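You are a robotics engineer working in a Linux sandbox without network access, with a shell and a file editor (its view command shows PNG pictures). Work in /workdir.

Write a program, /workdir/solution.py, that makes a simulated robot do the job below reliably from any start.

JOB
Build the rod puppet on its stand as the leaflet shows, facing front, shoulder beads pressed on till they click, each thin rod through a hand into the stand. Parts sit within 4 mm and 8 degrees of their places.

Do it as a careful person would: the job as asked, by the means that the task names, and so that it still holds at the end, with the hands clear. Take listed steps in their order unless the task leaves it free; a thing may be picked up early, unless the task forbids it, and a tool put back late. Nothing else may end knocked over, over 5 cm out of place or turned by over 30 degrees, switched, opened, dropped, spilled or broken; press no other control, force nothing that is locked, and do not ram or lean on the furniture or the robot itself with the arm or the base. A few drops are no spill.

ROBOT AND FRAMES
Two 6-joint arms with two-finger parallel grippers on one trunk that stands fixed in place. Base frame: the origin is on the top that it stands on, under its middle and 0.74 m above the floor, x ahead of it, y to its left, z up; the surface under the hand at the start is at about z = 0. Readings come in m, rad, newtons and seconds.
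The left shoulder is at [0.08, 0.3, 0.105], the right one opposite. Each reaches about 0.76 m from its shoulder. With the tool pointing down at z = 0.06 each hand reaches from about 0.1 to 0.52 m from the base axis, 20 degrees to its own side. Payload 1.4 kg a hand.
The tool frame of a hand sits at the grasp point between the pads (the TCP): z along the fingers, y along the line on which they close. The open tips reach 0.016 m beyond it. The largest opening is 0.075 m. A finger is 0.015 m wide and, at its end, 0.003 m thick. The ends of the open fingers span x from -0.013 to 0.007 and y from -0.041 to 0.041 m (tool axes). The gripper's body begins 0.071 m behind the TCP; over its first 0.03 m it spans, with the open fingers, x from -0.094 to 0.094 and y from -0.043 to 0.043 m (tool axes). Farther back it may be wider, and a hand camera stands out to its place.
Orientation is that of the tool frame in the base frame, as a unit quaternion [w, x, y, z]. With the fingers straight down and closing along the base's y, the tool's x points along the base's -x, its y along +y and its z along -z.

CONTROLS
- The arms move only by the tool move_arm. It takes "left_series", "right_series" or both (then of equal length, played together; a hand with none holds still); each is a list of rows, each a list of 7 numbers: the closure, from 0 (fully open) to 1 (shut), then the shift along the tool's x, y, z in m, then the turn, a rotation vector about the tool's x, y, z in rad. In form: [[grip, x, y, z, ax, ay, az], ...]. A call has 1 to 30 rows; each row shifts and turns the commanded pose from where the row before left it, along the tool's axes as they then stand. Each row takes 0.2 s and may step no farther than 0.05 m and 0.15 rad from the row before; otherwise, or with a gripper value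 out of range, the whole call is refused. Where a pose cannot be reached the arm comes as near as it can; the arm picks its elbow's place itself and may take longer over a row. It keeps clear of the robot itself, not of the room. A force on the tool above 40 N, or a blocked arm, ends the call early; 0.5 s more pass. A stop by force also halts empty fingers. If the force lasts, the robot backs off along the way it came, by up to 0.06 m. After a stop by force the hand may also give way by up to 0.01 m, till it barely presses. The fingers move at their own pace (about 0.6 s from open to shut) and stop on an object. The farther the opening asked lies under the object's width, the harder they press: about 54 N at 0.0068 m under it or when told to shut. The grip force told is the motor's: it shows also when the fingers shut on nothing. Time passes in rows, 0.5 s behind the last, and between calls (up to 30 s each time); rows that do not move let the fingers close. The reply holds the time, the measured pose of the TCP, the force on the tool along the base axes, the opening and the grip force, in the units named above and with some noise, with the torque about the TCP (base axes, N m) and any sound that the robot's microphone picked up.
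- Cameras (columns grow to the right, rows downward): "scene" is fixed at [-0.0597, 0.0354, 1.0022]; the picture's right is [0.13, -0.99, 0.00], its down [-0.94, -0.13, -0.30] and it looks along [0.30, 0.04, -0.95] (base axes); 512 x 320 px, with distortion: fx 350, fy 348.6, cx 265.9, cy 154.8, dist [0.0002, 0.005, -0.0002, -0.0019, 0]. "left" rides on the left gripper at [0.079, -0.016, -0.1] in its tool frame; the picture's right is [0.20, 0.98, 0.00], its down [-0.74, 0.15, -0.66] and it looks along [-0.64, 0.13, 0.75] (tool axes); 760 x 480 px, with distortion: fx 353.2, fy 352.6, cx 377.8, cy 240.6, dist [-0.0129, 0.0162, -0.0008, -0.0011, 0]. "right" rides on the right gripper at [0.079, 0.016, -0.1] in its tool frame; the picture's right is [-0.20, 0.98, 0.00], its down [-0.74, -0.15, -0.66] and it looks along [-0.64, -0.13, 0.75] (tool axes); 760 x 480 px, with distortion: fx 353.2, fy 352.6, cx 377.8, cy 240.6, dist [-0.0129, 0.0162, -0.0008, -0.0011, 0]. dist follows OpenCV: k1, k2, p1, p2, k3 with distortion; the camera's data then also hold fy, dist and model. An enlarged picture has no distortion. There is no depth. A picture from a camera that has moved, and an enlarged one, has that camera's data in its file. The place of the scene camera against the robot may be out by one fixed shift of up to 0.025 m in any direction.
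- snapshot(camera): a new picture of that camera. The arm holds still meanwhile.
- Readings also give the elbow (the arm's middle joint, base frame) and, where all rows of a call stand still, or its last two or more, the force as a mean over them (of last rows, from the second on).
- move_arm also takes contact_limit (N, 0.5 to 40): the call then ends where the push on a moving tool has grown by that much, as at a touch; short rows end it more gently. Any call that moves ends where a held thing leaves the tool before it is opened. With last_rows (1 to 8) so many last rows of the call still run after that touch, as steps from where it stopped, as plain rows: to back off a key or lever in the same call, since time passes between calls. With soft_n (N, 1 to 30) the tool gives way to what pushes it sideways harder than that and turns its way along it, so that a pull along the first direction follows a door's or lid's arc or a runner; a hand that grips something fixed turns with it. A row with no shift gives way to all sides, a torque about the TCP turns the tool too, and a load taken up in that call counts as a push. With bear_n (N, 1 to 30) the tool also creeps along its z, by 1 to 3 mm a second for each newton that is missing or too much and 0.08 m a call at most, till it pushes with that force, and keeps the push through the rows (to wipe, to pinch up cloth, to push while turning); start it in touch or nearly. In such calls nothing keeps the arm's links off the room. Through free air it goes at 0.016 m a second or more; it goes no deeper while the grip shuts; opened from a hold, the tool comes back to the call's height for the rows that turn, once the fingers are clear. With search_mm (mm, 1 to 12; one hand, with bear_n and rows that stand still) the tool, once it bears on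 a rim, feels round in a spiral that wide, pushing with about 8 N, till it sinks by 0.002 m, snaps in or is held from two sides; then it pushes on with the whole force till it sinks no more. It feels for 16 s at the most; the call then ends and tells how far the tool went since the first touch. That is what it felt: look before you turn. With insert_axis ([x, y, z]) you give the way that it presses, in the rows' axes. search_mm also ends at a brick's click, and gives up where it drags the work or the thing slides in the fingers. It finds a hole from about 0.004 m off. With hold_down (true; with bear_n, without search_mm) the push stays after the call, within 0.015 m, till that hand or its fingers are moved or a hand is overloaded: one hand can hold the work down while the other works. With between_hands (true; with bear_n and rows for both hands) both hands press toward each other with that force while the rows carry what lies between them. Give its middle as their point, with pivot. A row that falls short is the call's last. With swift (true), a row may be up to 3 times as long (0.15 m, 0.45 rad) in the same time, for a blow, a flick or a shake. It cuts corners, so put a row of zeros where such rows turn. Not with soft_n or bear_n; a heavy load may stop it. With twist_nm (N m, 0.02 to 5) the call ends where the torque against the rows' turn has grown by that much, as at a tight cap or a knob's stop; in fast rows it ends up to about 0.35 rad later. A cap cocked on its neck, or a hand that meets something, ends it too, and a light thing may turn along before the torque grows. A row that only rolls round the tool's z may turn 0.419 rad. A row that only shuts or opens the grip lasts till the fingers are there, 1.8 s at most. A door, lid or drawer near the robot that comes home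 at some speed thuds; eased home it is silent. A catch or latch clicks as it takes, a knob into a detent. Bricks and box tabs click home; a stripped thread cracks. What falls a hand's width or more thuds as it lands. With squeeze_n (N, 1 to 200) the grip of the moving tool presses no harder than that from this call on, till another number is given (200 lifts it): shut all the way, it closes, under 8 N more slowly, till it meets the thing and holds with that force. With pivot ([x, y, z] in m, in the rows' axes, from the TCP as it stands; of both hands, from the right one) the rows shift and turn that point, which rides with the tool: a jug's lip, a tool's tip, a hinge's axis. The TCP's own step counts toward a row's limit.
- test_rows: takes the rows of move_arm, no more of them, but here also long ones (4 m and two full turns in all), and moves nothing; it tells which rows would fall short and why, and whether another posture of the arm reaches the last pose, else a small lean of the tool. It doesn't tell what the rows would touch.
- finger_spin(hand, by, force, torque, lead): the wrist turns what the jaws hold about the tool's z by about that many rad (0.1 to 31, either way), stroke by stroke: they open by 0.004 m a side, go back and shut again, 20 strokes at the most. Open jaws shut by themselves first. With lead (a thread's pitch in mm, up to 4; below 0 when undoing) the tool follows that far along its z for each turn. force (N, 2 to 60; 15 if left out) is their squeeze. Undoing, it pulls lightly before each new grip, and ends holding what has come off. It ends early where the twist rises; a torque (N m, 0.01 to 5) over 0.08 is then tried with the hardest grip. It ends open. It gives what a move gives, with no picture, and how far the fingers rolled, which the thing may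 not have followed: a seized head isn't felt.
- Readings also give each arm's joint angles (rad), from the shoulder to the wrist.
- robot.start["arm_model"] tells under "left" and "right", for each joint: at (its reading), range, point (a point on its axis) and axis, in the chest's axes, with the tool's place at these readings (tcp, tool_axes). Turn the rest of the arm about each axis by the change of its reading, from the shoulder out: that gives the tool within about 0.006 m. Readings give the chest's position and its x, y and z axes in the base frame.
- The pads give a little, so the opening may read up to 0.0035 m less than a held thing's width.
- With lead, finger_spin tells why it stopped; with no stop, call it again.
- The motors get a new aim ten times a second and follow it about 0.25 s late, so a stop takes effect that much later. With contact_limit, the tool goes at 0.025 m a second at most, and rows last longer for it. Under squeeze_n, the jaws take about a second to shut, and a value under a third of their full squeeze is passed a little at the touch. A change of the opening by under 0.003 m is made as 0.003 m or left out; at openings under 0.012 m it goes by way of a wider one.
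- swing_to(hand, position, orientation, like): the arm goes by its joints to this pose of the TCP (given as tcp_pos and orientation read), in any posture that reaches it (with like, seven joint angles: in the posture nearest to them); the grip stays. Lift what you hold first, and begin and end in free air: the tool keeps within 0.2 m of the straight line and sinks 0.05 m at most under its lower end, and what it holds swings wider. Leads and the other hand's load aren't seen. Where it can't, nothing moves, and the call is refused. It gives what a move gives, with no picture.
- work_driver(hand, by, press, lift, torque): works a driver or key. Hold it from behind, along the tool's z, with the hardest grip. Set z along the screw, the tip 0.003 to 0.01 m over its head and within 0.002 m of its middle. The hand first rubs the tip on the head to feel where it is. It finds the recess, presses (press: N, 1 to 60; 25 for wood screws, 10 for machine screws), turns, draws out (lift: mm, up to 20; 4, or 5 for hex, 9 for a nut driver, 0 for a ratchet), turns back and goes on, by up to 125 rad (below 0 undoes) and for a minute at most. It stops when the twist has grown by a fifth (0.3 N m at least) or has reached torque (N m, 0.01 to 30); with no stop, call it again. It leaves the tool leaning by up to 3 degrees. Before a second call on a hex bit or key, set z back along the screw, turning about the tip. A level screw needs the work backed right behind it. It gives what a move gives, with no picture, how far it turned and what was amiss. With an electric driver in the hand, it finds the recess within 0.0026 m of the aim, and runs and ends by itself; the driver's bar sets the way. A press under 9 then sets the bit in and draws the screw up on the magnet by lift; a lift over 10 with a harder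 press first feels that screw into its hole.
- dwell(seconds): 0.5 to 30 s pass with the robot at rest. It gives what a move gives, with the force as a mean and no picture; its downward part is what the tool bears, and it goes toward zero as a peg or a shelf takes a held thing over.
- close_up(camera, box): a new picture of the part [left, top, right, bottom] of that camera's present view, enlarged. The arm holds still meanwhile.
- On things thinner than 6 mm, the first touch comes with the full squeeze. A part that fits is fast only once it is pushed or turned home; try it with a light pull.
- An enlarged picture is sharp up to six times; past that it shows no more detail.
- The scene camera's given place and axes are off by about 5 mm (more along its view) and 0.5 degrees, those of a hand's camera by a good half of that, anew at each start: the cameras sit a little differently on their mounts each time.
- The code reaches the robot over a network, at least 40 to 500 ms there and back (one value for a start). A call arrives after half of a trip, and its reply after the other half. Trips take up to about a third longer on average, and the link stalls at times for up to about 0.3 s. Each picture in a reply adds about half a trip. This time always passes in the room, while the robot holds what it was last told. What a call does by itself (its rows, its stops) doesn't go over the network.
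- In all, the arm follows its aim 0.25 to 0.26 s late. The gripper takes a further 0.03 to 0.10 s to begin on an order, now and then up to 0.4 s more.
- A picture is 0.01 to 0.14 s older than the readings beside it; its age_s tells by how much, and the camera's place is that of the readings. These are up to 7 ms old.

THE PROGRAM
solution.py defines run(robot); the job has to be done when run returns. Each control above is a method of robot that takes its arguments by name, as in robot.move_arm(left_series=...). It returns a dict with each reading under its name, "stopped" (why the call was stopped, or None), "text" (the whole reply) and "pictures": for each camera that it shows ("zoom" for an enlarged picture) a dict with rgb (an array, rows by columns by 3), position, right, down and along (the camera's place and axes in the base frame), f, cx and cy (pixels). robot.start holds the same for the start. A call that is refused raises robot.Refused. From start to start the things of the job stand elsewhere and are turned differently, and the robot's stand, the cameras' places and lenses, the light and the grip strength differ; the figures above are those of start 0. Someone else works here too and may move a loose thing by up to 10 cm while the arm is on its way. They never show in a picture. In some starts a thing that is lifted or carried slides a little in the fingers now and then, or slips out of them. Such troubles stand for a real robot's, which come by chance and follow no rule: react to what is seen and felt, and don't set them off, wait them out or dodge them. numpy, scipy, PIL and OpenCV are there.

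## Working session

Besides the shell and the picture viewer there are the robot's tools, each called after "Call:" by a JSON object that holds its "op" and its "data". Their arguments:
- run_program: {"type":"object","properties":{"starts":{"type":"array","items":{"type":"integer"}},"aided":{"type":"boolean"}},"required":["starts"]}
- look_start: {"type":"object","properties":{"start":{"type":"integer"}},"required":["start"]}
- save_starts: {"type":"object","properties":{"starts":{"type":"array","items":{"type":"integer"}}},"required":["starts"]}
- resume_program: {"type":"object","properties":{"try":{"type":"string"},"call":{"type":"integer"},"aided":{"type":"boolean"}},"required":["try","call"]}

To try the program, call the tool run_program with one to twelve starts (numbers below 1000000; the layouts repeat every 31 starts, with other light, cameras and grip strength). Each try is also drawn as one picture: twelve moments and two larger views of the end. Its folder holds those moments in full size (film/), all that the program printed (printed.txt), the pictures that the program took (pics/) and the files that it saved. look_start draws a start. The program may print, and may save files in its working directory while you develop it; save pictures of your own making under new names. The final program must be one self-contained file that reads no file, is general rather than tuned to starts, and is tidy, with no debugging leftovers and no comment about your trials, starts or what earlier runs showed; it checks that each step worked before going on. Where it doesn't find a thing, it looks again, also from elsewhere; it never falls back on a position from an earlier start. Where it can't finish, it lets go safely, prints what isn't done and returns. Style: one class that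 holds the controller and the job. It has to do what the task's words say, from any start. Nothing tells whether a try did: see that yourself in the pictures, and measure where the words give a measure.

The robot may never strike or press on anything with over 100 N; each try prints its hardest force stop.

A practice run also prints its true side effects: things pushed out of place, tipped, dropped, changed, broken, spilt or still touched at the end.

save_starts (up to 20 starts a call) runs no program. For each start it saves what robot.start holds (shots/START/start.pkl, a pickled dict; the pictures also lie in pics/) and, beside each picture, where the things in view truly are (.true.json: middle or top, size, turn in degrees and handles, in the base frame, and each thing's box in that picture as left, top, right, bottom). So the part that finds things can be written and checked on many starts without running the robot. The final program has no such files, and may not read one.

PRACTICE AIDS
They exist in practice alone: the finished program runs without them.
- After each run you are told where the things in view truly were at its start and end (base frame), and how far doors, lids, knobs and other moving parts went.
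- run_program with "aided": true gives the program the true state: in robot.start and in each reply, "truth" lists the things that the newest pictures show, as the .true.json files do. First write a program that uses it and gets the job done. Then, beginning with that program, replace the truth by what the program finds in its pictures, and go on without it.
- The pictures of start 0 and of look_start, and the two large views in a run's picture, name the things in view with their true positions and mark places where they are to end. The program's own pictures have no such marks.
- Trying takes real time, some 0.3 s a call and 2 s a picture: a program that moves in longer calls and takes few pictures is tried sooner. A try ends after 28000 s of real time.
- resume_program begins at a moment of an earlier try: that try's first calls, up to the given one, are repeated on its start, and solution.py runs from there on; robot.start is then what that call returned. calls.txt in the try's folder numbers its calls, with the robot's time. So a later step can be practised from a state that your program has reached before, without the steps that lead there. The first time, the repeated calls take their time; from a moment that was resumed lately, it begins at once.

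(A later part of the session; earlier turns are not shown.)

```bash
cd /workdir && cat src/h_choosing.py
```

```text
# ---------------------------------------------------------------- choosing grips and viewpoints

def hold(at, width, closing=(0,), cost=0.0):
    """A way to hold a thing: the pads' middle, the width there, and the lines of closing in degrees from its x."""
    return Record(at=np.array(at, float), width=width, closing=closing, cost=cost)


def arm_holds(side):
    return [hold((0, 0, 12.5), 15.5, (-15, 0, 15)), hold((0, 0, 13.5), 15.5, (-30, 30), 0.7),
            hold(HAND_RING * [1, side, 1] - 2 * UP, 13.5, (75, 90, 105), 2.5)]


HOLDS = {
    "main rod": [hold((0, 0, z), 12) for z in (150, 164, 178)],
    "thin rod": [hold((0, 0, 120), 12)],
    "skirt": [hold((0, 0, z), 58 - 0.27 * z) for z in (48, 58, 68)],
    "sash": [hold((0, 0, 11.5), 39)],
    "torso": [hold((0, 0, 38), 29), hold((0, 0, 45), 64, (90,), 1)]
             + [hold((0, y, 45), 6, range(-60, 61, 15), 1.5) for y in (-29, 29)],
    "red arm": arm_holds(-1),
    "blue arm": arm_holds(1),
    "bead": [hold((0, 0, 13), 14)],
    "collar": [hold((0, 0, 11), 34)],
    "head": [hold((0, 0, 71.5), 10, range(0, 180, 15)), hold((0, 0, 57), 38.5, (0,), 1.5), hold((0, 0, 57), 43, (90,), 1.5)],
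    "crown": [hold((0, 0, 11.5), 37)],
}
SPINS = np.array([upright(0, 0, yaw) for yaw in np.radians(np.arange(0, 360, 10))])
HOVER = 18


def height_of(kind):
    return SHAPES[kind].rims[:, 2].max()


def approach_height(kind):
    return max(height_of(kind) - HOLDS[kind][0].at[2] + 30, 40)


def tool_holding(at, closing, tilt):
    """The tool's pose with its pads at a point; a tilt below zero puts the camera under the hand."""
    turn = rotation(UP * np.radians(closing + 90)) @ rotation([0, -np.radians(tilt), 0]) * [1, -1, -1]
    return pose(turn, at) @ shift(-PAD)


def grip_table(rows):
    return np.rec.array(rows, dtype=[("tool", float, (4, 4)), ("width", float), ("cost", float)])


@functools.cache
def grips_of(kind):
    """The tool poses, in a thing's frame, with which a hand may hold it; the width and awkwardness of each."""
    rows = []
    for way in HOLDS[kind]:
        balls = np.concatenate([hand_balls(side, way.width + spare) for side, spare in zip(SIDES, (3, 12))])
        margins = balls[:, 3] + 0.08 * np.maximum(-balls[:, 2], 0)
        for closing, half, tilt in itertools.product(way.closing, [0] if kind in ROUND else [0, 180], range(-72, 37, 6)):
            tool = tool_holding(way.at, closing + half, tilt)
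            if (gap_to_shape(SHAPES[kind], apply(tool, balls[:, :3])) - np.where(balls[:, 2] > -60, balls[:, 3], margins)).min() > 0.2:
                rows.append((tool, way.width, way.cost + (tilt / 60) ** 2))
    return grip_table(rows)


def opening_for(width):
    """How far the fingers stand apart on their way to and from a grip of this width."""
    return np.minimum(width + np.where(width < 8, 12, 16), WIDEST)


def stroke_costs(arm, tools, openings, rise, things):
    """How awkward it is to move the tool straight up from each pose and back; infinite where that cannot be done."""
    joints = np.array([joints_for(arm, shift(height * UP) @ tools) for height in np.linspace(0, rise, 2 + int(rise / 45))])
    room = joint_room(joints).min(0)
    far = length(tools[:, :2, 3] - arm_base(arm.side)[:2])
    costs = np.where(room > 0.07, 0.25 / np.clip(room, 0.07, 0.5) + (far / 450) ** 2, np.inf)
    for trouble in arm.shunned:
        costs += 4 * (np.abs(joints - trouble).max(2) < 0.25).any(0)
    for postures, flare, price in [*((postures, 0.04, np.inf) for postures in joints), (joints[0], 0.12, 1.5)]:
        left = np.flatnonzero(np.isfinite(costs))
        for some in np.array_split(left, len(left) // 300 + 1):
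            costs[some] += np.where(arm_clearance(arm, postures[some], openings[some], things, 2, flare=flare) > 0.7, 0, price)
    return costs


def best_strokes(arm, kind, frames, grips, rise, things):
    """For a thing in each of some poses, held with each grip: the least cost, and its pose spun to give that."""
    spun = np.asarray(frames)[:, None] @ (SPINS if kind in ROUND else SPINS[:1])
    tools = spun[:, :, None] @ grips.tool
    level, costs = np.abs(tools[..., 2, 1]) < 0.12, np.full(tools.shape[:3], np.inf)
    costs[level] = stroke_costs(arm, tools[level], (opening_for(grips.width) * level)[level], rise, things)
    return Record(costs=costs.min(1), poses=spun[np.arange(len(spun))[:, None], costs.argmin(1)])


def viewpoints(arm, point, things, steepness, chance, count=5000):
    """Postures, well clear of the things, in which an arm's camera faces a point. The nearest come first."""
    back = chance.normal(size=(count, 3))
    back[:, 2] = steepness * np.abs(back[:, 2])
    along, distance = -unit(back), np.sort(chance.uniform(140, 520, count))
    right = unit(np.cross(along, chance.normal(size=(count, 3))))
    cameras = np.tile(np.eye(4), (count, 1, 1))
    aside = rotation(chance.uniform((-0.36, -0.4, 0), (0, 0.4, 0), (count, 3)))
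    cameras[:, :3, :3] = np.stack([right, np.cross(along, right), along], -1) @ aside
    cameras[:, :3, 3] = point - along * distance[:, None]
    joints = joints_for(arm, cameras @ invert(arm.mount))
    joints = joints[joint_room(joints) > 0.12]
    return joints[arm_clearance(arm, joints, WIDEST, things, 46) > 45]


def edge_knowledge(thing, view, things, point, reach):
    """The inverse covariance of a thing's place, as its edges near a point would give it in a view."""
    edges = visible_edges(thing, view, [other for other in [*things, *view.robot] if other is not thing])
    normals = edges.normals[length(edges.points - point) < reach]
    floor = np.hypot(0.1, 0.4 * length(point - view.pose[:3, 3]) / view.f)
    return np.linalg.inv(np.linalg.inv(normals.T @ normals / 0.6 ** 2 + 1e-4 * np.eye(3)) + floor ** 2 * np.eye(3))


def vagueness(knowledge):
    """How uncertain the places of some things are against each other, in mm; their heights count less."""
    return np.sqrt(np.diag(np.linalg.inv(knowledge + np.eye(3) / 9).sum(0)) @ [1, 1, 0.2])
```

```bash
cd /workdir && sed -n 1,440p src/k_job.py
```

```text
# ---------------------------------------------------------------- the job

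# High postures of the left arm, close to its base, from which its camera overlooks the table.
LOOKOUTS = np.array([(-0.38, -0.5, 1.7, 1.45, 0, 0), (-0.65, -0.3, 1.7, 1.4, 0.5, 1.8), (-0.7, -0.3, 1.6, 1.45, 0.1, 0.7),
                     (-0.2, -0.5, 1.7, 1.4, 0.3, -1.8), (-0.1, -0.5, 1.7, 1.4, -0.3, -1.9), (-0.4, -0.3, 1.5, 1.4, -0.4, -1.7),
                     (-0.7, -0.3, 1.6, 1.4, -0.3, -1.6)])
FOLDED = np.array([0, -0.6, 1.75, 1.45, 0, 0])
LOOSE_PARTS = ["skirt", "torso", "head", "crown", "sash", "collar", "first bead", "second bead"]
DETOUR = 3


class Setback(Exception):
    """A step did not work as it should."""


class NoWay(Setback):
    """An arm cannot get where it should; it has not moved."""


class Missing(Setback):
    """A thing is not where it was taken to be."""

    def __init__(self, thing, trouble):
        super().__init__(f"the {thing.kind} {trouble}")
        self.thing = thing


def turned_to(frame, yaw):
    """A nearly upright frame, spun about its own axis to face this way."""
    return frame @ upright(0, 0, yaw - yaw_of(frame))


def spiral(count):
    """The count-th of some level offsets that spread out evenly from zero."""
    return np.sqrt(max(count, 0)) * np.array([np.cos(2.4 * count), np.sin(2.4 * count), 0])


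def entry_height(name):
    """How far above its seat a part first meets the puppet."""
    return 108 if STEPS[name].kind == "thin rod" else STEPS[name].depth


class PuppetBuilder:
    def __init__(self, robot):
        self.robot = robot
        self.things, self.room, self.balance = {}, [Record(shape=MAST, pose=np.eye(4), berth=15)], {}
        self.chart, self.chance = np.zeros(MAP_SIZE, np.float32), np.random.default_rng(0)
        self.stored, self.built = {name for parts in HOLDERS.values() for name in parts}, []
        self.arms = [Record(side=side, footing=np.eye(4), offsets=np.zeros(6), calibration=np.zeros(18), mount_spread=4,
                            sightings=[], closure=0.0, held=None, lost=True, hover=0, width=WIDEST, bias=np.zeros(6), shunned=[])
                     for side in SIDES]
        self.clicked = False
        self.take_readings(robot.start)
        for arm in self.arms:
            arm.lens = pinhole(robot.start["pictures"][arm.side])
            arm.mount = arm.given_mount = invert(arm.tool) @ arm.lens.pose
            arm.command, arm.lookouts = arm.joints, LOOKOUTS * np.where([1, 0, 0, 0, 1, 1], SIDES[arm.side], 1)
        self.scene = self.view_of("scene", robot.start["pictures"]["scene"])
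        self.scene.error = 0.5

    # ------------------------------------------------------------ moving

    def take_readings(self, reply):
        for arm in self.arms:
            w, x, y, z = reply[arm.side + "_orientation"]
            tool = pose(Rotation.from_quat([x, y, z, w]).as_matrix(), 1000 * np.array(reply[arm.side + "_tcp_pos"]))
            arm.joints, arm.opening = solve_joints(arm.side, tool), 1000 * reply[arm.side + "_opening"]
            self.correct(arm, np.zeros(3))
        self.clicked |= any(sound in reply["text"].partition("heard:")[2] for sound in ("snap", "click"))
        return reply

    def other(self, arm):
        return self.arms[arm is self.arms[0]]

    def play(self, arm, postures, slack=0.12):
        """Commands the postures in turn, each in as few rows as will do."""
        path = np.array([arm.command, *postures])
        tools = link_frames(arm.side, path)[3]
        steps = np.array([to_step(invert(a) @ b) for a, b in zip(tools, tools[1:])])
        splits = 1 + np.maximum(length(steps[:, :3]) / 48, length(steps[:, 3:]) / 0.145).astype(int)
        path = [joints for a, b, count in zip(path, path[1:], splits) for joints in np.linspace(a, b, count + 1)[1:]]
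        for first in range(0, len(path), 30):
            part = np.array([arm.command, *path[first:first + 30]])
            tools = link_frames(arm.side, part)[3]
            rows = [[arm.closure, *(to_step(invert(a) @ b) / [1000, 1000, 1000, 1, 1, 1]).tolist()]
                    for a, b in zip(tools, tools[1:])]
            reply = self.take_readings(self.robot.move_arm(**{arm.side + "_series": rows}))
            arm.command = part[-1]
            if reply["stopped"] or "out of reach" in reply["text"] or np.abs(arm.command - arm.joints).max() > slack:
                arm.command, arm.lost = arm.joints, True
                arm.shunned.append(arm.joints)
                raise Setback(f"the {arm.side} arm was stopped")

    def regain(self, arm, q):
        """Commands a posture close by outright. The rows build on the last command, which may have strayed."""
        tool, sign = link_frames(arm.side, q)[3], SIDES[arm.side]
        x, y, z, w = Rotation.from_matrix(tool[:3, :3]).as_quat()
        like = np.array([-sign * q[0], q[1], 0, q[2], q[3], sign * q[4] + np.pi / 2, -sign * q[5]])
        with contextlib.suppress(self.robot.Refused):
            self.take_readings(self.robot.swing_to(hand=arm.side, position=(tool[:3, 3] / 1000).tolist(),
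                                                   orientation=[w, x, y, z], like=like.tolist()))
            arm.command, arm.lost, arm.bias = q, False, np.zeros(6)

    def sweep(self, arm, corners, stride=45):
        """Moves by the joints through the postures, easing in and out."""
        corners = np.array([arm.command, *corners])
        far = np.r_[0, np.cumsum(length(np.diff(corners, axis=0) * np.maximum(JOINT_LEVER, 330)))]
        count = int(np.ceil(far[-1] / stride)) + 4
        paces = np.minimum(np.minimum(np.arange(count) + 1, count - np.arange(count)) / 4, 1)
        self.play(arm, [[np.interp(there, far, angles) for angles in corners.T]
                        for there in np.cumsum([*paces, 0]) / paces.sum() * far[-1]])
        arm.bias = 0.7 * arm.bias

    def glide(self, arm, tool, pace=5.0, learning=0.3):
        """Moves the tool on a straight line, leading each joint by the lag that its friction causes."""
        start, step = arm.joints, to_step(invert(arm.tool) @ tool)
        shares = np.linspace(0, 1, 2 + int(max(length(step[:3]), 150 * length(step[3:])) / pace))
        path = joints_for(arm, np.array([arm.tool @ from_step(step * share) for share in shares]))
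        if joint_room(path).min() < min(-0.02, joint_room(start) - 0.005):
            raise NoWay(f"the {arm.side} arm does not reach that far")
        change = path[-1] - start
        path += np.outer(shares, sparing_change(arm, change, arm.grip[:3, 3] if arm.held else PAD) - change)
        lag, friction = joint_lags(arm, path[-1])
        speeds = np.diff(path, axis=0) * (np.ptp(path, axis=0) > 0.001)
        leads = lag + np.sign(speeds) * friction
        commands = path[1:] + leads + 0.19 * np.clip(speeds, -0.02, 0.02)
        self.play(arm, [start + (lag + 3 * leads[0]) / 4, *commands, commands[-1]])
        arm.lost = True
        arm.bias = arm.bias + learning * np.clip(path[-1] - arm.joints, -0.008, 0.008) * (speeds[-1] != 0)

    def around(self, *left_out):
        return self.room + [thing for thing in self.things.values() if all(thing is not other for other in left_out)]

    def obstacles(self, arm, *left_out):
        other = self.other(arm)
        return self.around(arm.held, *left_out) + [other.turret] + arm_things(other, other.joints, other.opening)

    def travel(self, arm, goal, also=()):
        """Takes an arm to a posture by a way that keeps clear of everything."""
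        things = self.obstacles(arm) + list(also)
        load = apply(arm.grip, thing_balls(arm.held)) if arm.held else ()
        way = find_way(arm.joints, goal, lambda joints, enough: arm_clearance(arm, joints, arm.opening, things, enough, load))
        if way is None:
            raise NoWay(f"the {arm.side} arm finds no clear way")
        if arm.lost:
            self.regain(arm, arm.joints + joint_lags(arm, arm.joints)[0] - arm.bias)
        (lag, friction), arm.hover = joint_lags(arm, goal), 0
        self.sweep(arm, [*way[:-1], goal + lag + friction * np.tanh((goal - [arm.joints, *way][-2]) / 0.02)])
        arm.hover = arm.tool[2, 3]

    def withdraw(self, arm):
        """Draws a hand straight up to the height from which it went down."""
        low = arm.tool
        for rise in np.arange(arm.hover - low[2, 3], 5, -25)[::-1]:
            self.glide(arm, shift(rise * UP) @ low, learning=0)

    def park_both(self):
        """Takes both arms to their places of rest, whichever can go first."""
        for arm in self.arms + self.arms[:1]:
            with contextlib.suppress(NoWay):
                if np.abs(arm.joints - arm.rest).max() > 0.05:
                    self.travel(arm, arm.rest)

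    def open_to(self, arm, opening):
        arm.closure = float(np.clip(1 - opening / WIDEST, 0, 1))
        self.play(arm, [arm.joints + joint_lags(arm, arm.joints)[0]] * 3)

    # ------------------------------------------------------------ seeing

    def view_of(self, camera, picture):
        view = pinhole(picture)
        view.camera, view.postures = camera, [(arm.joints, arm.opening) for arm in self.arms]
        view.balance = self.balance[camera] if camera in self.balance else table_colour([view])
        return view

    def add_robot(self, view):
        """Notes in a view what the robot itself hides."""
        view.robot = self.room[:1]
        for arm, posture in zip(self.arms, view.postures):
            view.robot += arm_things(arm, *posture)
            if arm.side == view.camera:
                view.robot[-1].pose = view.pose @ invert(arm.mount)
        grid = pixel_grid(view, 8)
        hidden = hit_things(view.robot, view.pose[:3, 3], sight_lines(view, grid).reshape(-1, 3))[2] >= 0
        view.unhidden = 1 - hidden.reshape(grid.shape[:2]).astype(np.float32)
        return view

    def locate(self, arm, view):
        """Places a hand camera's view by the table's grain where that shows, else by the arm's joints."""
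        view.pose = tool_at(arm, view.joints) @ arm.mount
        view.located = locate_view(view, self.chart, (8, 3) if len(arm.sightings) > 6 else (70, 10, 3))
        view.error = 0.3 if view.located else 1.2
        if view.located:
            view.sighting = Record(**{**vars(view), "rgb": None})
            arm.sightings.append(view.sighting)
            calibrate(arm)
            self.trim(arm, view)

    def trim(self, arm, view):
        """Takes out what is left of the tool's error near a located view, as far as that view can be trusted."""
        tool = invert(arm.mount)[:3, 3]
        slopes = view.pose[:3, :3] @ np.c_[np.eye(3), np.cross(np.eye(3), tool).T]
        trust = np.linalg.inv(np.eye(3) + slopes @ view.doubt @ slopes.T / 0.4 ** 2)
        self.correct(arm, trust @ (apply(view.pose, tool) - tool_at(arm, view.joints)[:3, 3]))

    def correct(self, arm, error):
        """Notes that an arm, with its load, lies this far from where it was taken to be."""
        arm.footing = shift(error) @ arm.footing
        arm.tool = tool_at(arm, arm.joints)
        if arm.held:
            arm.held.pose = arm.tool @ arm.grip

    def snapshot(self, arm):
        view = self.view_of(arm.side, self.robot.snapshot(camera=arm.side)["pictures"][arm.side])
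        view.joints = arm.joints
        self.locate(arm, view)
        return self.add_robot(view)

    def enlarge(self, view, pixel, zoom):
        half = np.array(view.size) / zoom / 2
        pixel = np.clip(pixel, half, view.size - half)
        reply = self.robot.close_up(camera=view.camera, box=[int(round(v)) for v in (*(pixel - half), *(pixel + half))])
        part = self.view_of(view.camera, reply["pictures"]["zoom"])
        part.pose, part.error = view.pose, view.error
        return self.add_robot(part)

    def scan_table(self):
        """Enlarged views of the scene camera that together cover the table before the robot."""
        self.scene.rgb = self.robot.snapshot(camera="scene")["pictures"]["scene"]["rgb"]
        zoom = np.clip(1.2 * length(self.scene.pose[:3, 3] - (300, 0, 0)) / self.scene.f, 2, 6)
        grid = pixel_grid(self.scene, 2)
        near = (np.abs(on_level(self.scene, grid)[..., :2] - TABLE_MIDDLE) < TABLE_REACH).all(-1)
        pixels = grid[ndimage.binary_opening(near & (likeness(self.scene, grid, TABLE) > 0.3))]
        tile = 0.96 * np.array(self.scene.size) / zoom
        tiles, counts = np.unique((pixels - pixels.min(0)) // tile, axis=0, return_counts=True)
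        return [self.enlarge(self.scene, pixels.min(0) + (index + 0.5) * tile, zoom)
                for index in tiles[counts * 4 > 0.06 * tile.prod()]]

    def level_scene(self):
        """Corrects the scene camera's tilt and height, so that the hands' views agree best with its map."""
        given = self.scene.pose
        sightings = [(s, s.pose, on_level(s, s.pixels), project(self.scene, s.places))
                     for arm in self.arms for s in arm.sightings]

        def errors(change):
            tilt = rotation([change[0] / 1000, change[1] / 1000, 0])
            self.scene.pose, gaps = pose(tilt @ given[:3, :3], given[:3, 3] + change[2] * UP), [change / 10]
            for sighting, first, places, pixels in sightings:
                sighting.places = on_level(self.scene, pixels)
                sighting.pose = shift((sighting.places - places).mean(0)) @ first
                gaps.append(np.arcsinh(solve_view(sighting, sighting.pose, 30).ravel() / 0.4))
            return np.concatenate(gaps + [calibrate(arm) for arm in self.arms if arm.sightings])

        change = np.zeros(3)
        for _ in range(2):
            gaps = errors(change)
            change -= np.linalg.lstsq(np.array([errors(change + step) - gaps for step in 2 * np.eye(3)]).T / 2, gaps)[0]
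        errors(change)

    def survey(self):
        """Raises both arms, maps the table and calibrates the arms against that map. Gives the views."""
        for arm in self.arms:
            self.sweep(arm, [arm.joints - [0, 0.6, 0, 0, 0, 0]])
            self.regain(arm, arm.joints)
            self.sweep(arm, arm.lookouts[:1])
        tiles, views = self.scan_table(), []
        self.balance["scene"] = table_colour(tiles)
        for tile in tiles:
            tile.balance = self.balance["scene"]
            extend_map(self.chart, tile, 0.3)
        for arm in self.arms:
            seen = []
            for lookout in np.roll(arm.lookouts, -1, 0):
                self.sweep(arm, [lookout])
                seen.append(self.snapshot(arm))
            self.balance[arm.side] = table_colour(seen)
            mount = find_fingertips(seen, arm.given_mount, arm.opening)
            if mount is not None:
                arm.given_mount, arm.mount_spread = mount, 0.1
            views += [(arm, view) for view in seen]
        self.level_scene()
        self.chart[:] = 0
        for tile in tiles:
            tile.pose = self.scene.pose
            extend_map(self.chart, tile, 0.3)
        views.sort(key=lambda entry: -len(entry[1].pixels) * entry[1].located)
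        for arm, view in 2 * views:
            view.balance = self.balance[arm.side]
            if view.located:
                arm.sightings = [s for s in arm.sightings if s is not view.sighting]
            self.locate(arm, view)
            if view.located:
                extend_map(self.chart, view, 0.6)
        if min(len(arm.sightings) for arm in self.arms) < 3:
            raise Setback("a hand's camera does not find its place on the table")
        return [self.add_robot(view) for view in tiles + [view for _, view in views]]

    def outlook(self, camera, postures, point, reach):
        """What an enlarged picture of a point's surroundings would be like, with the arms in these postures."""
        robot = [part for arm, joints in zip(self.arms, postures) for part in arm_things(arm, joints, arm.opening)]
        view = Record(**{**vars(self.scene), "robot": robot})
        for arm, joints in zip(self.arms, postures):
            if arm.side == camera:
                vars(view).update(vars(arm.lens), camera=camera, error=1.2, pose=tool_at(arm, joints) @ arm.mount)
        zoom = np.clip(view.size[1] / (2 * reach) * length(point - view.pose[:3, 3]) / view.f, 1.5, 6)
        half = np.array(view.size) / zoom / 2
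        pixel = np.clip(project(view, point), half, view.size - half)
        return Record(**{**vars(view), "f": view.f * zoom, "centre": (view.centre - pixel + half) * zoom,
                         "order": (view, pixel, zoom)})

    def observe(self, things, point, reach, wanted, scouts, also=()):
        """Enlarged views that show the things near a point well enough. The scouts may move to get them."""
        others, views, known = self.around(), [], np.zeros((len(things), 3, 3))

        def option(camera, joints=None):
            postures = [joints if arm.side == camera and joints is not None else arm.joints for arm in self.arms]
            view = self.outlook(camera, postures, point, reach)
            gain = np.array([edge_knowledge(thing, view, others, point, 0.8 * reach) for thing in things])
            return Record(camera=camera, joints=joints, order=view.order, gain=gain)

        def take(choice):
            views.append(self.enlarge(*choice.order))
            known[:] += choice.gain

        for choice in sorted(map(option, [*SIDES, "scene"]), key=lambda choice: vagueness(choice.gain)):
            if vagueness(known) > 0.6 * wanted and vagueness(known + choice.gain) < 0.88 * vagueness(known):
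                take(choice)
        for _ in range(2):
            if vagueness(known) < wanted:
                break
            choices = []
            for arm in scouts:
                postures = viewpoints(arm, point, self.obstacles(arm) + list(also), 0.7, self.chance)
                choices += [(arm, option(arm.side, joints)) for joints in postures[:120:2 * len(scouts)]]
            choices.sort(key=lambda entry: vagueness(known + entry[1].gain) + 0.01 * length(entry[1].joints - entry[0].joints))
            for arm, choice in choices[:4]:
                with contextlib.suppress(NoWay):
                    self.travel(arm, choice.joints)
                    take(option(arm.side))
                    break
        return views

    # ------------------------------------------------------------ finding

    def free_room(self, places):
        """How far places on the table lie from everything known, and from the border of the working area."""
        points = np.c_[np.reshape(places, (-1, 2)), np.full(len(places), 10)]
        things = self.around() + [arm.turret for arm in self.arms]
        gaps = np.min([gap_to_shape(thing.shape, apply(invert(thing.pose), points)) for thing in things], 0)
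        if "stand" not in self.things:
            return np.minimum(gaps, 350 - length(points[:, :2] - TABLE_MIDDLE))
        local = apply(invert(self.things["stand"].pose), points)[:, :2]
        return np.minimum(gaps, np.minimum(local - WORK_LOW, WORK_HIGH - local).min(1))

    def find(self, name, views):
        """Looks for a thing on the table in the views and notes it. Gives the likeliest fit, good enough or not."""
        kind, others, best = STEPS[name].kind if name in STEPS else name, self.around(), None
        enough = 0.22 if name in STEPS else 0.4
        frames = likely_poses(kind, np.eye(4), views, TABLE_MIDDLE, TABLE_REACH, 60)
        rooms = self.free_room([frame[:2, 3] for frame in frames])
        for frame in [frame for frame, room in zip(frames, rooms) if room > 5][:4 if name in STEPS else 10]:
            trial = try_pose(kind, frame, views, others, self.stored)
            best = trial if not best or trial.merit > best.merit else best
            if best.merit > enough + 0.12:
                break
        if best and best.merit > enough:
            self.things[name], parts = best, contents(best, self.stored)
            self.things.update(parts)
            fit(list(parts.values()), best_views(views, middle_of(best), 6), self.around())
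        return best

    def lay_out_room(self, views):
        """Finds the stand, notes what is fixed around it, and picks a place of rest for each arm."""
        for arm in self.arms:
            arm.turret = Record(shape=TURRET, pose=arm.footing @ shift(arm_base(arm.side) * [1, 1, 0]))
        self.seek(["stand"], views)
        stand = self.things["stand"].pose
        self.room += [Record(shape=shape([], [solid]), pose=stand) for solid in SURROUNDINGS]
        self.room.append(thing_at("leaflet", stand @ shift(LEAFLET_FOOT)))
        for arm in self.arms:
            postures = FOLDED + np.outer(np.linspace(-1.3, 1.3, 27), np.eye(6)[0])
            far = np.minimum(length(tool_at(arm, postures)[:, :2, 3] - stand[:2, 3]), 280)
            gaps = arm_clearance(arm, postures, WIDEST, self.room, 50)
            arm.rest = postures[np.argmax(far + 10 * gaps - 60 * np.abs(postures[:, 0]))]

    def explore(self, views, hunches):
        """New views, from high up, of the places of the hunches, or else of what the views so far show least."""
        points = np.array(list(itertools.product(range(0, 660, 30), range(-690, 700, 30), [10])), float)
        near = np.min([length(points - arm_base(side)) for side in SIDES], 0) < 560
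        points = np.array(hunches) if hunches else points[near & (self.free_room(points[:, :2]) > 10)]
        others = self.around()

        def shown(view):
            lines = points - view.pose[:3, 3]
            free = hit_things(others + view.robot, view.pose[:3, 3], unit(lines))[0] > length(lines)
            return free * inside(view, project(view, points), 15) * np.minimum(view.f / length(lines), 1.2) ** 2

        need = np.exp(-sum(map(shown, views), np.zeros(len(points))))
        tallest = 70 if "main rod" in self.things else 180
        unknown = [Record(shape=shape([], [box((130, 900), (-900, 900), (0, tallest), GREY)]), pose=np.eye(4))]
        choices = []
        for point in self.chance.choice(points, 6, p=need / need.sum()):
            arm = self.arms[int(point[1] < 0)]
            for joints in viewpoints(arm, point, self.obstacles(arm) + unknown, 3, self.chance)[:60:3]:
                view = self.outlook(arm.side, [joints if a is arm else a.joints for a in self.arms], point, 100).order[0]
                choices.append((need @ shown(view), arm, joints))
        for _, arm, joints in sorted(choices, key=lambda choice: -choice[0])[:5]:
            with contextlib.suppress(NoWay):
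                self.travel(arm, joints, unknown)
                view = self.snapshot(arm)
                if view.located:
                    extend_map(self.chart, view, 0.6)
                return [view] + [self.enlarge(view, project(view, hunch), 2) for hunch in hunches]
        return []

    def seek(self, names, views):
        """Finds the things, looking closer and from elsewhere for as long as some are missing."""
        checked = []
        for turn in range(14):
            fits = {name: self.find(name, views) for name in names}
            names = [name for name in names if name not in self.things]
            if not names:
                return
            hunches = [middle_of(fits[name]) for name in names if fits[name] and fits[name].merit > 0.08]
            hunches = [hunch for hunch in hunches if turn % 3 < 2 and sum(length(hunch - c) < 20 for c in checked) < 2]
            checked += hunches[:1]
            views += self.explore(views, hunches[:1])
        raise Setback("not found: " + ", ".join(names))

    def face_torso(self, views):
        """Settles which side of the torso is its front."""
        torso = self.things["torso"]
        mark = chest_mark(torso, views, self.around())
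        for _ in range(4):
            if abs(mark) > 1.2:
                break
            arm = self.arms[int(torso.pose[1, 3] < 0)]
            postures = viewpoints(arm, middle_of(torso), self.obstacles(arm), 1, self.chance)
            lines = (tool_at(arm, postures) @ arm.mount)[:, :3, 3] - middle_of(torso)
            self.travel(arm, postures[np.argmax(np.minimum(np.abs(unit(lines) @ torso.pose[:3, 0]), 0.8))])
```

```bash
cd /workdir && sed -n 440,890p src/k_job.py
```

```text
            self.travel(arm, postures[np.argmax(np.minimum(np.abs(unit(lines) @ torso.pose[:3, 0]), 0.8))])
            view = self.snapshot(arm)
            view = self.enlarge(view, project(view, middle_of(torso)), 2.5)
            align(view, [torso], self.around())
            mark += chest_mark(torso, [view], self.around())
        if mark < 0:
            torso.pose = torso.pose @ upright(0, 0, np.pi)

    def forget(self, thing):
        """Strikes a thing from what is known. A holder and the parts in it go together."""
        names = {name for name, known in self.things.items() if known is thing}
        for holder, parts in HOLDERS.items():
            group = {holder} | self.stored & set(parts)
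            names |= group if names & group else set()
        self.things = {name: known for name, known in self.things.items() if name not in names}
        self.built = [name for name in self.built if name not in names]

    def take_stock(self):
        """Looks whether the loose things are still where they were, and finds those that are not."""
        scene = self.add_robot(self.view_of("scene", self.robot.snapshot(camera="scene")["pictures"]["scene"]))
        scene.pose, scene.error = self.scene.pose, self.scene.error
        names = [name for name in [*HOLDERS, *LOOSE_PARTS, *ROD_HOLES, *POSTS] if name not in [*self.stored, *self.built]]
        for thing in [self.things[name] for name in names if name in self.things]:
            if bare_share(thing, scene, self.around()) > 0.5:
                views = [self.enlarge(scene, project(scene, middle_of(thing)), 3.5)]
                if try_pose(thing.kind, thing.pose, views, self.around(thing)).merit < 0.15:
                    self.forget(thing)
        missing = [name for name in names if name not in self.things]
        if missing:
            views = self.scan_table() + [self.snapshot(arm) for arm in self.arms]
            self.seek(missing, views)
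            if "torso" in missing:
                self.face_torso(views)
            self.park_both()

    # ------------------------------------------------------------ planning

    def seat_of(self, name):
        """The pose in which a part sits when it is home."""
        step, stand = STEPS[name], self.things["stand"].pose
        frame, yaw = self.things[step.parent].pose @ shift(step.seat), yaw_of(stand)
        if name in HAND_HOLES:
            x, y, _ = apply(stand, HAND_HOLES[name]) - frame[:3, 3]
            yaw = np.arctan2(y, x) - np.arctan2(HAND_RING[1] * np.sign(step.seat[1]), HAND_RING[0])
        return turned_to(frame, yaw)

    def fitting_strokes(self, arm, name, grips):
        """For each grip: the cost of fitting a part with it, the part's yaw, and how far above its seat to let go."""
        step, seat, others = STEPS[name], self.seat_of(name), self.obstacles(arm, self.things[name])
        turns = [0] if step.kind in ROUND else np.arange(-30, 61, 15) if name in POSTS else np.arange(-180, 180, 20)
        turns = np.radians(turns) * (np.sign(step.seat[1]) or 1)
        drops = np.array([0, 3, 6, 10, 16, 24] if step.depth > 80 else [0])
        options = [best_strokes(arm, step.kind, [seat @ upright(0, 0, turn, drop) for turn in turns], grips,
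                                entry_height(name) + HOVER - drop, others) for drop in drops]
        extra = np.add.outer(0.4 * drops, 2.5 * (turns != 0) + 0.5 * np.abs(turns))
        costs = np.concatenate([option.costs for option in options]) + extra.reshape(-1, 1) + grips.cost
        poses = np.concatenate([option.poses for option in options])[costs.argmin(0), np.arange(len(grips))]
        return Record(costs=costs.min(0), drops=drops[costs.argmin(0) // len(turns)], yaws=list(map(yaw_of, poses)))

    def table_strokes(self, arm, thing, frames, grips):
        return best_strokes(arm, thing.kind, frames, grips, approach_height(thing.kind), self.obstacles(arm, thing))

    def free_spots(self, thing):
        """Poses in which a thing could stand freely on the table, mostly within the reach of both arms."""
        places = self.chance.uniform((120, -450), (520, 450), (600, 2))
        spans = np.array([length(places - arm_base(side)[:2]) for side in SIDES])
        merit = np.minimum(self.free_room(places), 90) - 0.2 * np.maximum(spans.max(0) - 400, 0)
        merit[(self.free_room(places) < 50) | (spans.min(0) < 170)] = -np.inf
        spots = [thing.pose[:2, 3]] if thing.pose[2, 3] < 3 else []
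        while len(spots) < 12 and np.isfinite(merit.max()):
            spots.append(places[merit.argmax()])
            merit[length(places - spots[-1]) < 60] = -np.inf
        yaws = [0] if thing.kind in ROUND else np.radians(np.arange(0, 360, 30))
        return np.array([upright(*spot, yaw) for spot in spots for yaw in yaws])

    def plan(self, name):
        """How to take a part: either to fit it, or to stand it where an arm can then take it for fitting."""
        thing, grips, plans = self.things[name], grips_of(STEPS[name].kind), []
        takes = [self.table_strokes(arm, thing, [thing.pose], grips) for arm in self.arms]
        fits = [2 * self.fitting_strokes(arm, name, grips).costs for arm in self.arms]
        for arm, take, costs in zip(self.arms, takes, fits):
            k = np.argmin(take.costs[0] + costs)
            plans.append(Record(cost=take.costs[0, k] + costs[k], arm=arm, grip=grips[k], start=take.poses[0, k], spot=None))
        if min(plan.cost for plan in plans) > np.min(fits) + 3 + DETOUR and name in LOOSE_PARTS:
            spots = self.free_spots(thing)
            onward = np.full(len(spots), np.inf)
            for arm, costs in zip(self.arms, fits):
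                good = np.argsort(costs)[:12]
                onward = np.minimum(onward, (self.table_strokes(arm, thing, spots, grips[good]).costs + costs[good]).min(1))
            spots, onward = spots[np.argsort(onward)[:24]], np.sort(onward)[:24]
            for arm, take in zip(self.arms, takes):
                good = np.argsort(take.costs[0] + grips.cost)[:8 if thing.kind in ROUND else 60]
                put = self.table_strokes(arm, thing, spots, grips[good])
                costs = take.costs[0, good] + grips.cost[good] + put.costs + onward[:, None] + DETOUR
                m, k = np.unravel_index(costs.argmin(), costs.shape)
                plans.append(Record(cost=costs[m, k], arm=arm, grip=grips[good[k]], start=take.poses[0, good[k]],
                                    spot=put.poses[m, k]))
        plan = min(plans, key=lambda plan: plan.cost)
        if np.isinf(plan.cost):
            raise Setback(f"no arm can take the {name}")
        return plan

    def plan_turn(self, name):
        """How to take a fitted part, or a bead on it, so as to turn it as far as possible to its proper heading."""
        frame, plans = self.things[name].pose, []
        angle = yaw_of(invert(frame) @ self.seat_of(name))
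        beads = [n for n in self.built if STEPS[n].kind == "bead" and STEPS[n].parent == name]
        ways_round = [angle, angle - 2 * np.pi * np.sign(angle)][:1 + (abs(angle) > 2.4)]
        for arm, whole, handle in itertools.product(self.arms, ways_round, beads or [name]):
            thing, turns = self.things[handle], np.linspace(0, whole, 2 + int(abs(whole) / 0.3))
            moves = [frame @ upright(0, 0, turn) @ invert(frame) for turn in turns]
            grips = grips_of(thing.kind)
            strokes = self.table_strokes(arm, thing, np.array(moves) @ thing.pose, grips)
            shortfall = 4 * np.abs(whole - turns) + 3 * (turns != whole)
            costs = (np.maximum.accumulate(strokes.costs) + grips.cost + shortfall[:, None])[1:]
            m, k = np.unravel_index(costs.argmin(), costs.shape)
            plans.append(Record(cost=costs[m, k], arm=arm, handle=handle, grip=grips[k], start=strokes.poses[0, k],
                                moves=moves[1:m + 2], turn=turns[m + 1]))
        plan = min(plans, key=lambda plan: plan.cost)
        if np.isinf(plan.cost):
            raise Setback(f"no arm can turn the {name}")
        return plan

    # ------------------------------------------------------------ handling

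    def inspect(self, arm, thing, spot, slide):
        """Sees, with the hand's own camera, exactly where a thing is that has a spot below the hand."""
        point = apply(thing.pose, spot)
        view = self.snapshot(arm)
        views = [self.enlarge(view, project(view, point), 1.8)]
        if thing.pose[2, 3] < 3:
            thing.doubt = sliding_doubt(thing, slide, 2 * slide)
        else:
            thing.doubt = doubt_of((slide, slide, 0.5), (0.7, 0.7, 3), invert(thing.pose) @ pose(thing.pose[:3, :3], point))
        fit([thing], views, self.around())
        if thing.support * colour_match(thing, views, self.around()) < 0.15:
            raise Missing(thing, "is not where it was")

    def pick(self, name, plan):
        """Closes a hand on a part."""
        thing, arm, tool = self.things[name], plan.arm, plan.grip.tool
        thing.pose, pads = plan.start, apply(tool, PAD)
        arm.width = plan.grip.width
        self.open_to(arm, opening_for(arm.width))
        self.travel(arm, joints_for(arm, shift(approach_height(thing.kind) * UP) @ thing.pose @ tool))
        self.inspect(arm, thing, pads, 2.5)
        self.glide(arm, shift(0.7 * approach_height(thing.kind) * UP) @ thing.pose @ tool, 8)
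        self.glide(arm, shift(8 * UP) @ thing.pose @ tool, 8)
        self.inspect(arm, thing, pads, 1)
        for _ in range(3):
            self.glide(arm, thing.pose @ tool, 3)
            if length((arm.tool - thing.pose @ tool)[:3, 3]) < 1.1:
                break
        self.open_to(arm, 0)
        if not max(arm.width - 7, 2) < arm.opening < arm.width + 5:
            raise Missing(thing, "is not between the fingers")
        grip = invert(arm.tool) @ thing.pose @ shift(pads)
        squared = swing(grip[:3, 2], grip[:3, 2] * [1, 0, 1]) @ grip[:3, :3]
        arm.held = thing
        arm.grip = arm.first_grip = pose(squared, grip[:3, 3] * [1, 0, 1]) @ shift(-pads)

    def lift(self, arm):
        low = arm.tool
        for rise in (12, 24, approach_height(arm.held.kind)):
            self.glide(arm, shift(rise * UP) @ low, learning=0)
        self.check_grip(arm)

    def check_grip(self, arm):
        if arm.opening < max(arm.width - 12, 2):
            thing, arm.held = arm.held, None
            raise Missing(thing, "has slipped out of the fingers")

    def fit_held(self, arm, views, slide, partners=()):
        """Fits the held thing, and those it is to meet, to the views, allowing that it has slid in the fingers."""
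        thing, movers, pads = arm.held, [*partners, arm.held], invert(arm.grip) @ shift(PAD)
        thing.pose = arm.tool @ pose(arm.first_grip[:3, :3], PAD) @ shift(-pads[:3, 3])
        priors, results = [(mover.pose, mover.doubt) for mover in movers], []
        for slip, swivel, price in ((0, 1, 0), (3, 6, 0.05), (8, 15, 0.1)):
            for mover, prior in zip(movers, priors):
                mover.pose, mover.doubt = prior
            thing.doubt = (doubt_of((slide + slip, slide, slide + slip), (0.7, swivel, 0.7), pads)
                           + doubt_of(0, (0, 0, 3 + swivel)))
            fit(movers, views, self.around())
            results.append((thing.support - price, slip, [dict(vars(mover)) for mover in movers]))
            if results[-1][0] > (0.45 if slip else 0.75):
                break
        _, slid, states = max(results, key=lambda result: result[0])
        for mover, state in zip(movers, states):
            vars(mover).update(state)
        if thing.support < 0.2:
            raise Setback(f"the {thing.kind} is not seen in the hand")
        if slid:
            arm.first_grip = invert(arm.tool) @ thing.pose

    def look_at_load(self, arm):
        self.check_grip(arm)
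        outlook = self.outlook(arm.side, [a.joints for a in self.arms], apply(arm.tool, PAD) - 15 * UP, 60)
        self.fit_held(arm, [self.enlarge(*outlook.order)], 1.5)
        arm.grip = invert(arm.tool) @ arm.held.pose

    def carry(self, arm, frame, height, pace=5.0, learning=0.3):
        """Moves the held thing to a height on a frame's axis. Gives where its foot then is in that frame."""
        self.glide(arm, frame @ shift(height * UP) @ invert(arm.grip), pace, learning)
        self.check_grip(arm)
        return apply(invert(frame), arm.held.pose[:3, 3])

    def let_go(self, arm, rise):
        arm.held, low = None, arm.tool
        self.open_to(arm, opening_for(arm.width))
        self.glide(arm, shift(min(rise, 15) * UP) @ low)
        self.glide(arm, shift(rise * UP) @ low, 10)

    def stand_down(self, arm, spot):
        """Stands the held thing on the table."""
        thing, height = arm.held, approach_height(arm.held.kind)
        self.travel(arm, joints_for(arm, shift(height * UP) @ spot @ invert(arm.grip)))
        self.snapshot(arm)
        self.look_at_load(arm)
        self.carry(arm, spot, 6, 8)
        self.carry(arm, spot, -2, 2.5, 0)
        thing.pose = upright(*thing.pose[:2, 3], yaw_of(thing.pose))
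        self.let_go(arm, height)
        self.inspect(arm, thing, thing.shape.middle, 2.5)

    def note_heading(self, name, yaw):
        """Notes that a part sits in its place with this heading; what it bears has turned with it."""
        thing = self.things[name]
        change, thing.pose = yaw - yaw_of(thing.pose), turned_to(self.seat_of(name), yaw)
        for child in self.built:
            if STEPS[child].parent == name:
                self.note_heading(child, yaw_of(self.things[child].pose) + change)

    def line_up(self, name, views):
        """Shifts the views to suit the stand or a fitted part, and sees how far that part has turned."""
        thing = self.things[name]
        if name in STEPS and thing.kind not in ROUND:
            for view in views:
                align(view, [self.things[n] for n in {"main rod", "skirt", "sash", STEPS[name].parent}], self.around())
            thing.doubt = doubt_of((1, 1, 0.5), (1, 1, 10))
            fit([thing], views, self.around(*(self.things[n] for n in self.built if STEPS[n].parent == name)))
            self.note_heading(name, yaw_of(thing.pose))
        for view in views:
            align(view, [thing], self.around())

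    def measure(self, arm, name, mouth, depth):
        """Sees the held thing against the mouth (a point of the named thing) that it is to enter. Gives the frame there."""
        parent, thing = self.things[name], arm.held
        path = joints_for(arm, np.array([shift(-down * UP) @ arm.tool for down in np.linspace(0, depth + HOVER, 4)]))
        swept = [part for joints in path[joint_room(path) > -0.5] for part in arm_things(arm, joints, WIDEST)]
        point = (apply(parent.pose, mouth) + thing.pose[:3, 3]) / 2
        views = self.observe([parent, thing], point, 55, 0.55, [self.other(arm)], swept)
        self.line_up(name, views)
        known = parent.pose
        try:
            parent.doubt = doubt_of(0.3, 0.1) if name == "stand" else doubt_of((1, 1, 0.4), (0.7, 0.7, 3), shift(mouth))
            self.fit_held(arm, views, 3, [parent])
            seen = parent.pose @ shift(mouth)
        finally:
            parent.pose = known
        if parent.support < 0.2:
            raise Setback(f"the {name} is not seen")
        frame = pose(seen[:3, :3], apply(known, mouth))
        thing.pose, pads = frame @ invert(seen) @ thing.pose, apply(invert(arm.grip), PAD)
        error = apply(thing.pose, pads) - apply(arm.tool, PAD)
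        arm.grip = invert(shift(error) @ arm.tool) @ thing.pose
        self.correct(arm, error)
        return frame

    def engage(self, arm, name, mouth, yaw, depth):
        """Brings the held thing's foot a little way into, or onto, the named thing's mouth. Gives the frame there."""
        misses = 0
        for _ in range(12):
            frame = turned_to(self.measure(arm, name, mouth, depth), yaw)
            foot = apply(invert(frame), arm.held.pose[:3, 3])
            if not 2 < foot[2] < 12 or length(foot[:2]) > 5:
                if foot[2] < 2:
                    self.glide(arm, shift((6 - foot[2]) * UP) @ arm.tool)
                self.carry(arm, frame, 8)
                continue
            frame = frame @ shift(0.7 * spiral(misses - 1))
            for _ in range(4):
                foot = self.carry(arm, frame, 3, 2.5)
                if length(foot[:2]) < 0.7 and foot[2] < 6:
                    break
            if self.enter(arm, frame, foot[2]):
                return frame
            misses += 1
            self.carry(arm, frame, 7, learning=0)
        raise Setback(f"the {arm.held.kind} does not go onto the {name}")

    def enter(self, arm, frame, height):
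        """Lowers the held thing in short steps, which press only lightly. Tells whether it got past the mouth."""
        stalls = 0
        while height > -3.7 and stalls < 2:
            before, height = height, self.carry(arm, frame, min(height - 3.5, -2), 2, 0)[2]
            stalls += before - height < 1.2
        return height <= -3.7

    def lower(self, arm, frame, depth):
        """Slides the held thing down a frame's axis; where it sticks, eases it and tries it at another slant."""
        reached, slant, stalls = apply(invert(frame), arm.held.pose[:3, 3])[2], np.eye(4), 0
        while reached > 1 - depth and stalls < 14:
            before, aim = reached, max(reached - 14, -depth - 2)
            reached = aim + self.carry(arm, frame @ shift(aim * UP) @ slant, 0, 5, 0)[2]
            if before - reached > 0.3 * (before - aim):
                continue
            if reached < 3.5 - depth:
                break
            stalls += 1
            slant = pose(rotation(0.02 * spiral(stalls - 1)))
            self.carry(arm, frame @ shift((reached + 3) * UP) @ slant, 0, 5, 0)
        return reached < 3.5 - depth

    def press(self, arm, frame):
        """Presses the held bead straight down, harder and harder, until it clicks. Tells whether it did."""
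        self.clicked, first = False, apply(invert(frame), arm.held.pose[:3, 3])
        lean = -frame[:3, 2] @ point_slopes(arm, arm.joints, arm.grip[:3, 3])[:3] / STIFFNESS
        start = arm.joints + joint_lags(arm, arm.joints)[0]
        for force in range(6, 31, 4):
            self.play(arm, np.linspace(arm.command, start + force * lean, 4)[1:], slack=1)
            if self.clicked or length(apply(invert(frame), arm.held.pose[:3, 3])[:2] - first[:2]) > 7:
                break
        self.play(arm, np.linspace(arm.command, start, 6)[1:])
        return self.clicked

    def mount(self, arm, name):
        """Puts the held part in its place on the puppet."""
        step = STEPS[name]
        self.look_at_load(arm)
        slack = [(shift(rise * UP) @ invert(arm.grip), arm.width, rise) for rise in (0, 1.5, 3)]
        stroke = self.fitting_strokes(arm, name, grip_table(slack))
        if np.isinf(stroke.costs.min()):
            raise Setback(f"the {name} cannot be fitted as it is held")
        yaw, drop = stroke.yaws[stroke.costs.argmin()], stroke.drops[stroke.costs.argmin()]
        above = turned_to(self.seat_of(name), yaw) @ shift((entry_height(name) + HOVER) * UP)
        self.travel(arm, joints_for(arm, above @ invert(arm.grip)))
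        self.check_grip(arm)
        if step.kind == "thin rod":
            ring = HAND_RING * [1, np.sign(step.seat[1]), 1]
            self.lower(arm, self.engage(arm, step.above, ring, yaw, entry_height(name)), 14)
            self.lower(arm, turned_to(self.seat_of(name), yaw), -step.depth - 11)
            self.note_heading(step.above, yaw_of(self.seat_of(step.above)))
        for _ in range(3):
            frame = self.engage(arm, step.parent, step.seat + step.depth * UP, yaw, step.depth)
            if step.kind != "bead":
                self.lower(arm, frame, step.depth - drop)
                break
            if self.press(arm, frame):
                break
        else:
            raise Setback(f"the {name} does not click")
        self.note_heading(name, yaw_of(arm.held.pose))
        self.built.append(name)
        self.let_go(arm, step.depth - drop + HOVER)

    def is_home(self, name):
        """Looks whether a part sits in its place, and notes its heading."""
        thing, below = self.things[name], self.things[STEPS[name].above]
        reach = max(0.65 * height_of(thing.kind), 55)
        views = self.observe([thing, below], middle_of(thing), reach, 1, self.arms)
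        known = below.pose, thing.pose
        for view in views:
            align(view, [self.things[n] for n in {"stand", name, *self.built}], self.around())
        below.doubt, thing.doubt = doubt_of((1, 1, 0.4), (1, 1, 5)), doubt_of((1, 1, 2), (1, 1, 8))
        fit([below, thing], views, self.around())
        touch = known[0][:3, 3] if thing.kind == "thin rod" else known[1][:3, 3]
        gap = apply(thing.pose @ invert(known[1]), touch) - apply(below.pose @ invert(known[0]), touch)
        below.pose = known[0]
        self.note_heading(name, yaw_of(thing.pose))
        self.gap = gap
        return thing.support > 0.2 and gap[2] < 2 + 2 * np.sqrt(thing.doubt[2, 2])

    def face_front(self, name):
        """Turns a fitted part on its seat until it has its proper heading."""
        thing = self.things[name]
        for _ in range(6):
            if not self.is_home(name):
                raise Missing(thing, "does not sit in its place")
            if thing.kind in ROUND or abs(yaw_of(invert(thing.pose) @ self.seat_of(name))) < (0.2 if name in POSTS else 0.06):
                return
            self.park_both()
            plan = self.plan_turn(name)
            heading = yaw_of(thing.pose) + plan.turn
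            self.pick(plan.handle, plan)
            error = shift(plan.arm.held.pose[:3, 3] - plan.start[:3, 3])
            for move in plan.moves + plan.moves[-1:]:
                self.carry(plan.arm, error @ move @ plan.start, 0.5, 5)
            self.note_heading(name, heading)
            self.let_go(plan.arm, approach_height(plan.arm.held.kind))
        raise Setback(f"the {name} does not face front")

    def fetch(self, name):
        """Takes a part up; if no arm can fit it from where it is, stands it down again in a better place."""
        self.park_both()
        self.take_stock()
        plan = self.plan(name)
        self.pick(name, plan)
        self.stored.discard(name)
        self.lift(plan.arm)
        if plan.spot is not None:
            self.stand_down(plan.arm, plan.spot)

    def add_part(self, name):
        """Does whatever a part still needs in order to sit in its place."""
        for _ in range(4):
            if name in self.built:
                return self.face_front(name)
            if not any(arm.held for arm in self.arms):
                self.fetch(name)
            for arm in self.arms:
                if arm.held:
                    self.mount(arm, name)
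        raise Setback(f"no arm gets hold of the {name} in a way that suits")

    def recover(self, setback):
        """Gets the hands clear after a setback. A loose part stays in the hand that holds it."""
        if isinstance(setback, Missing):
            self.forget(setback.thing)
        for arm in self.arms:
            with contextlib.suppress(Setback):
                if any(arm.held is self.things.get(name, False) for name in [*self.built, *self.stored]):
                    arm.held = None
                if not arm.held and arm.closure == 1:
                    self.open_to(arm, opening_for(arm.width))
                self.withdraw(arm)

    def persist(self, action, *arguments):
        """Takes up an action again after each setback, a few times."""
        for _ in range(6):
            try:
                return action(*arguments)
            except Setback as setback:
                self.recover(setback)
        return action(*arguments)

    def build(self):
        for name in STEPS:
            if name == "collar" or name == "first thin rod":
                self.persist(self.face_front, "torso")
            if name not in self.built:
                self.persist(self.add_part, name)
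        self.park_both()

    def look_around(self):
        views = self.survey()
        self.lay_out_room(views)
        self.seek([*HOLDERS, *LOOSE_PARTS], views)
        self.face_torso(views)
```

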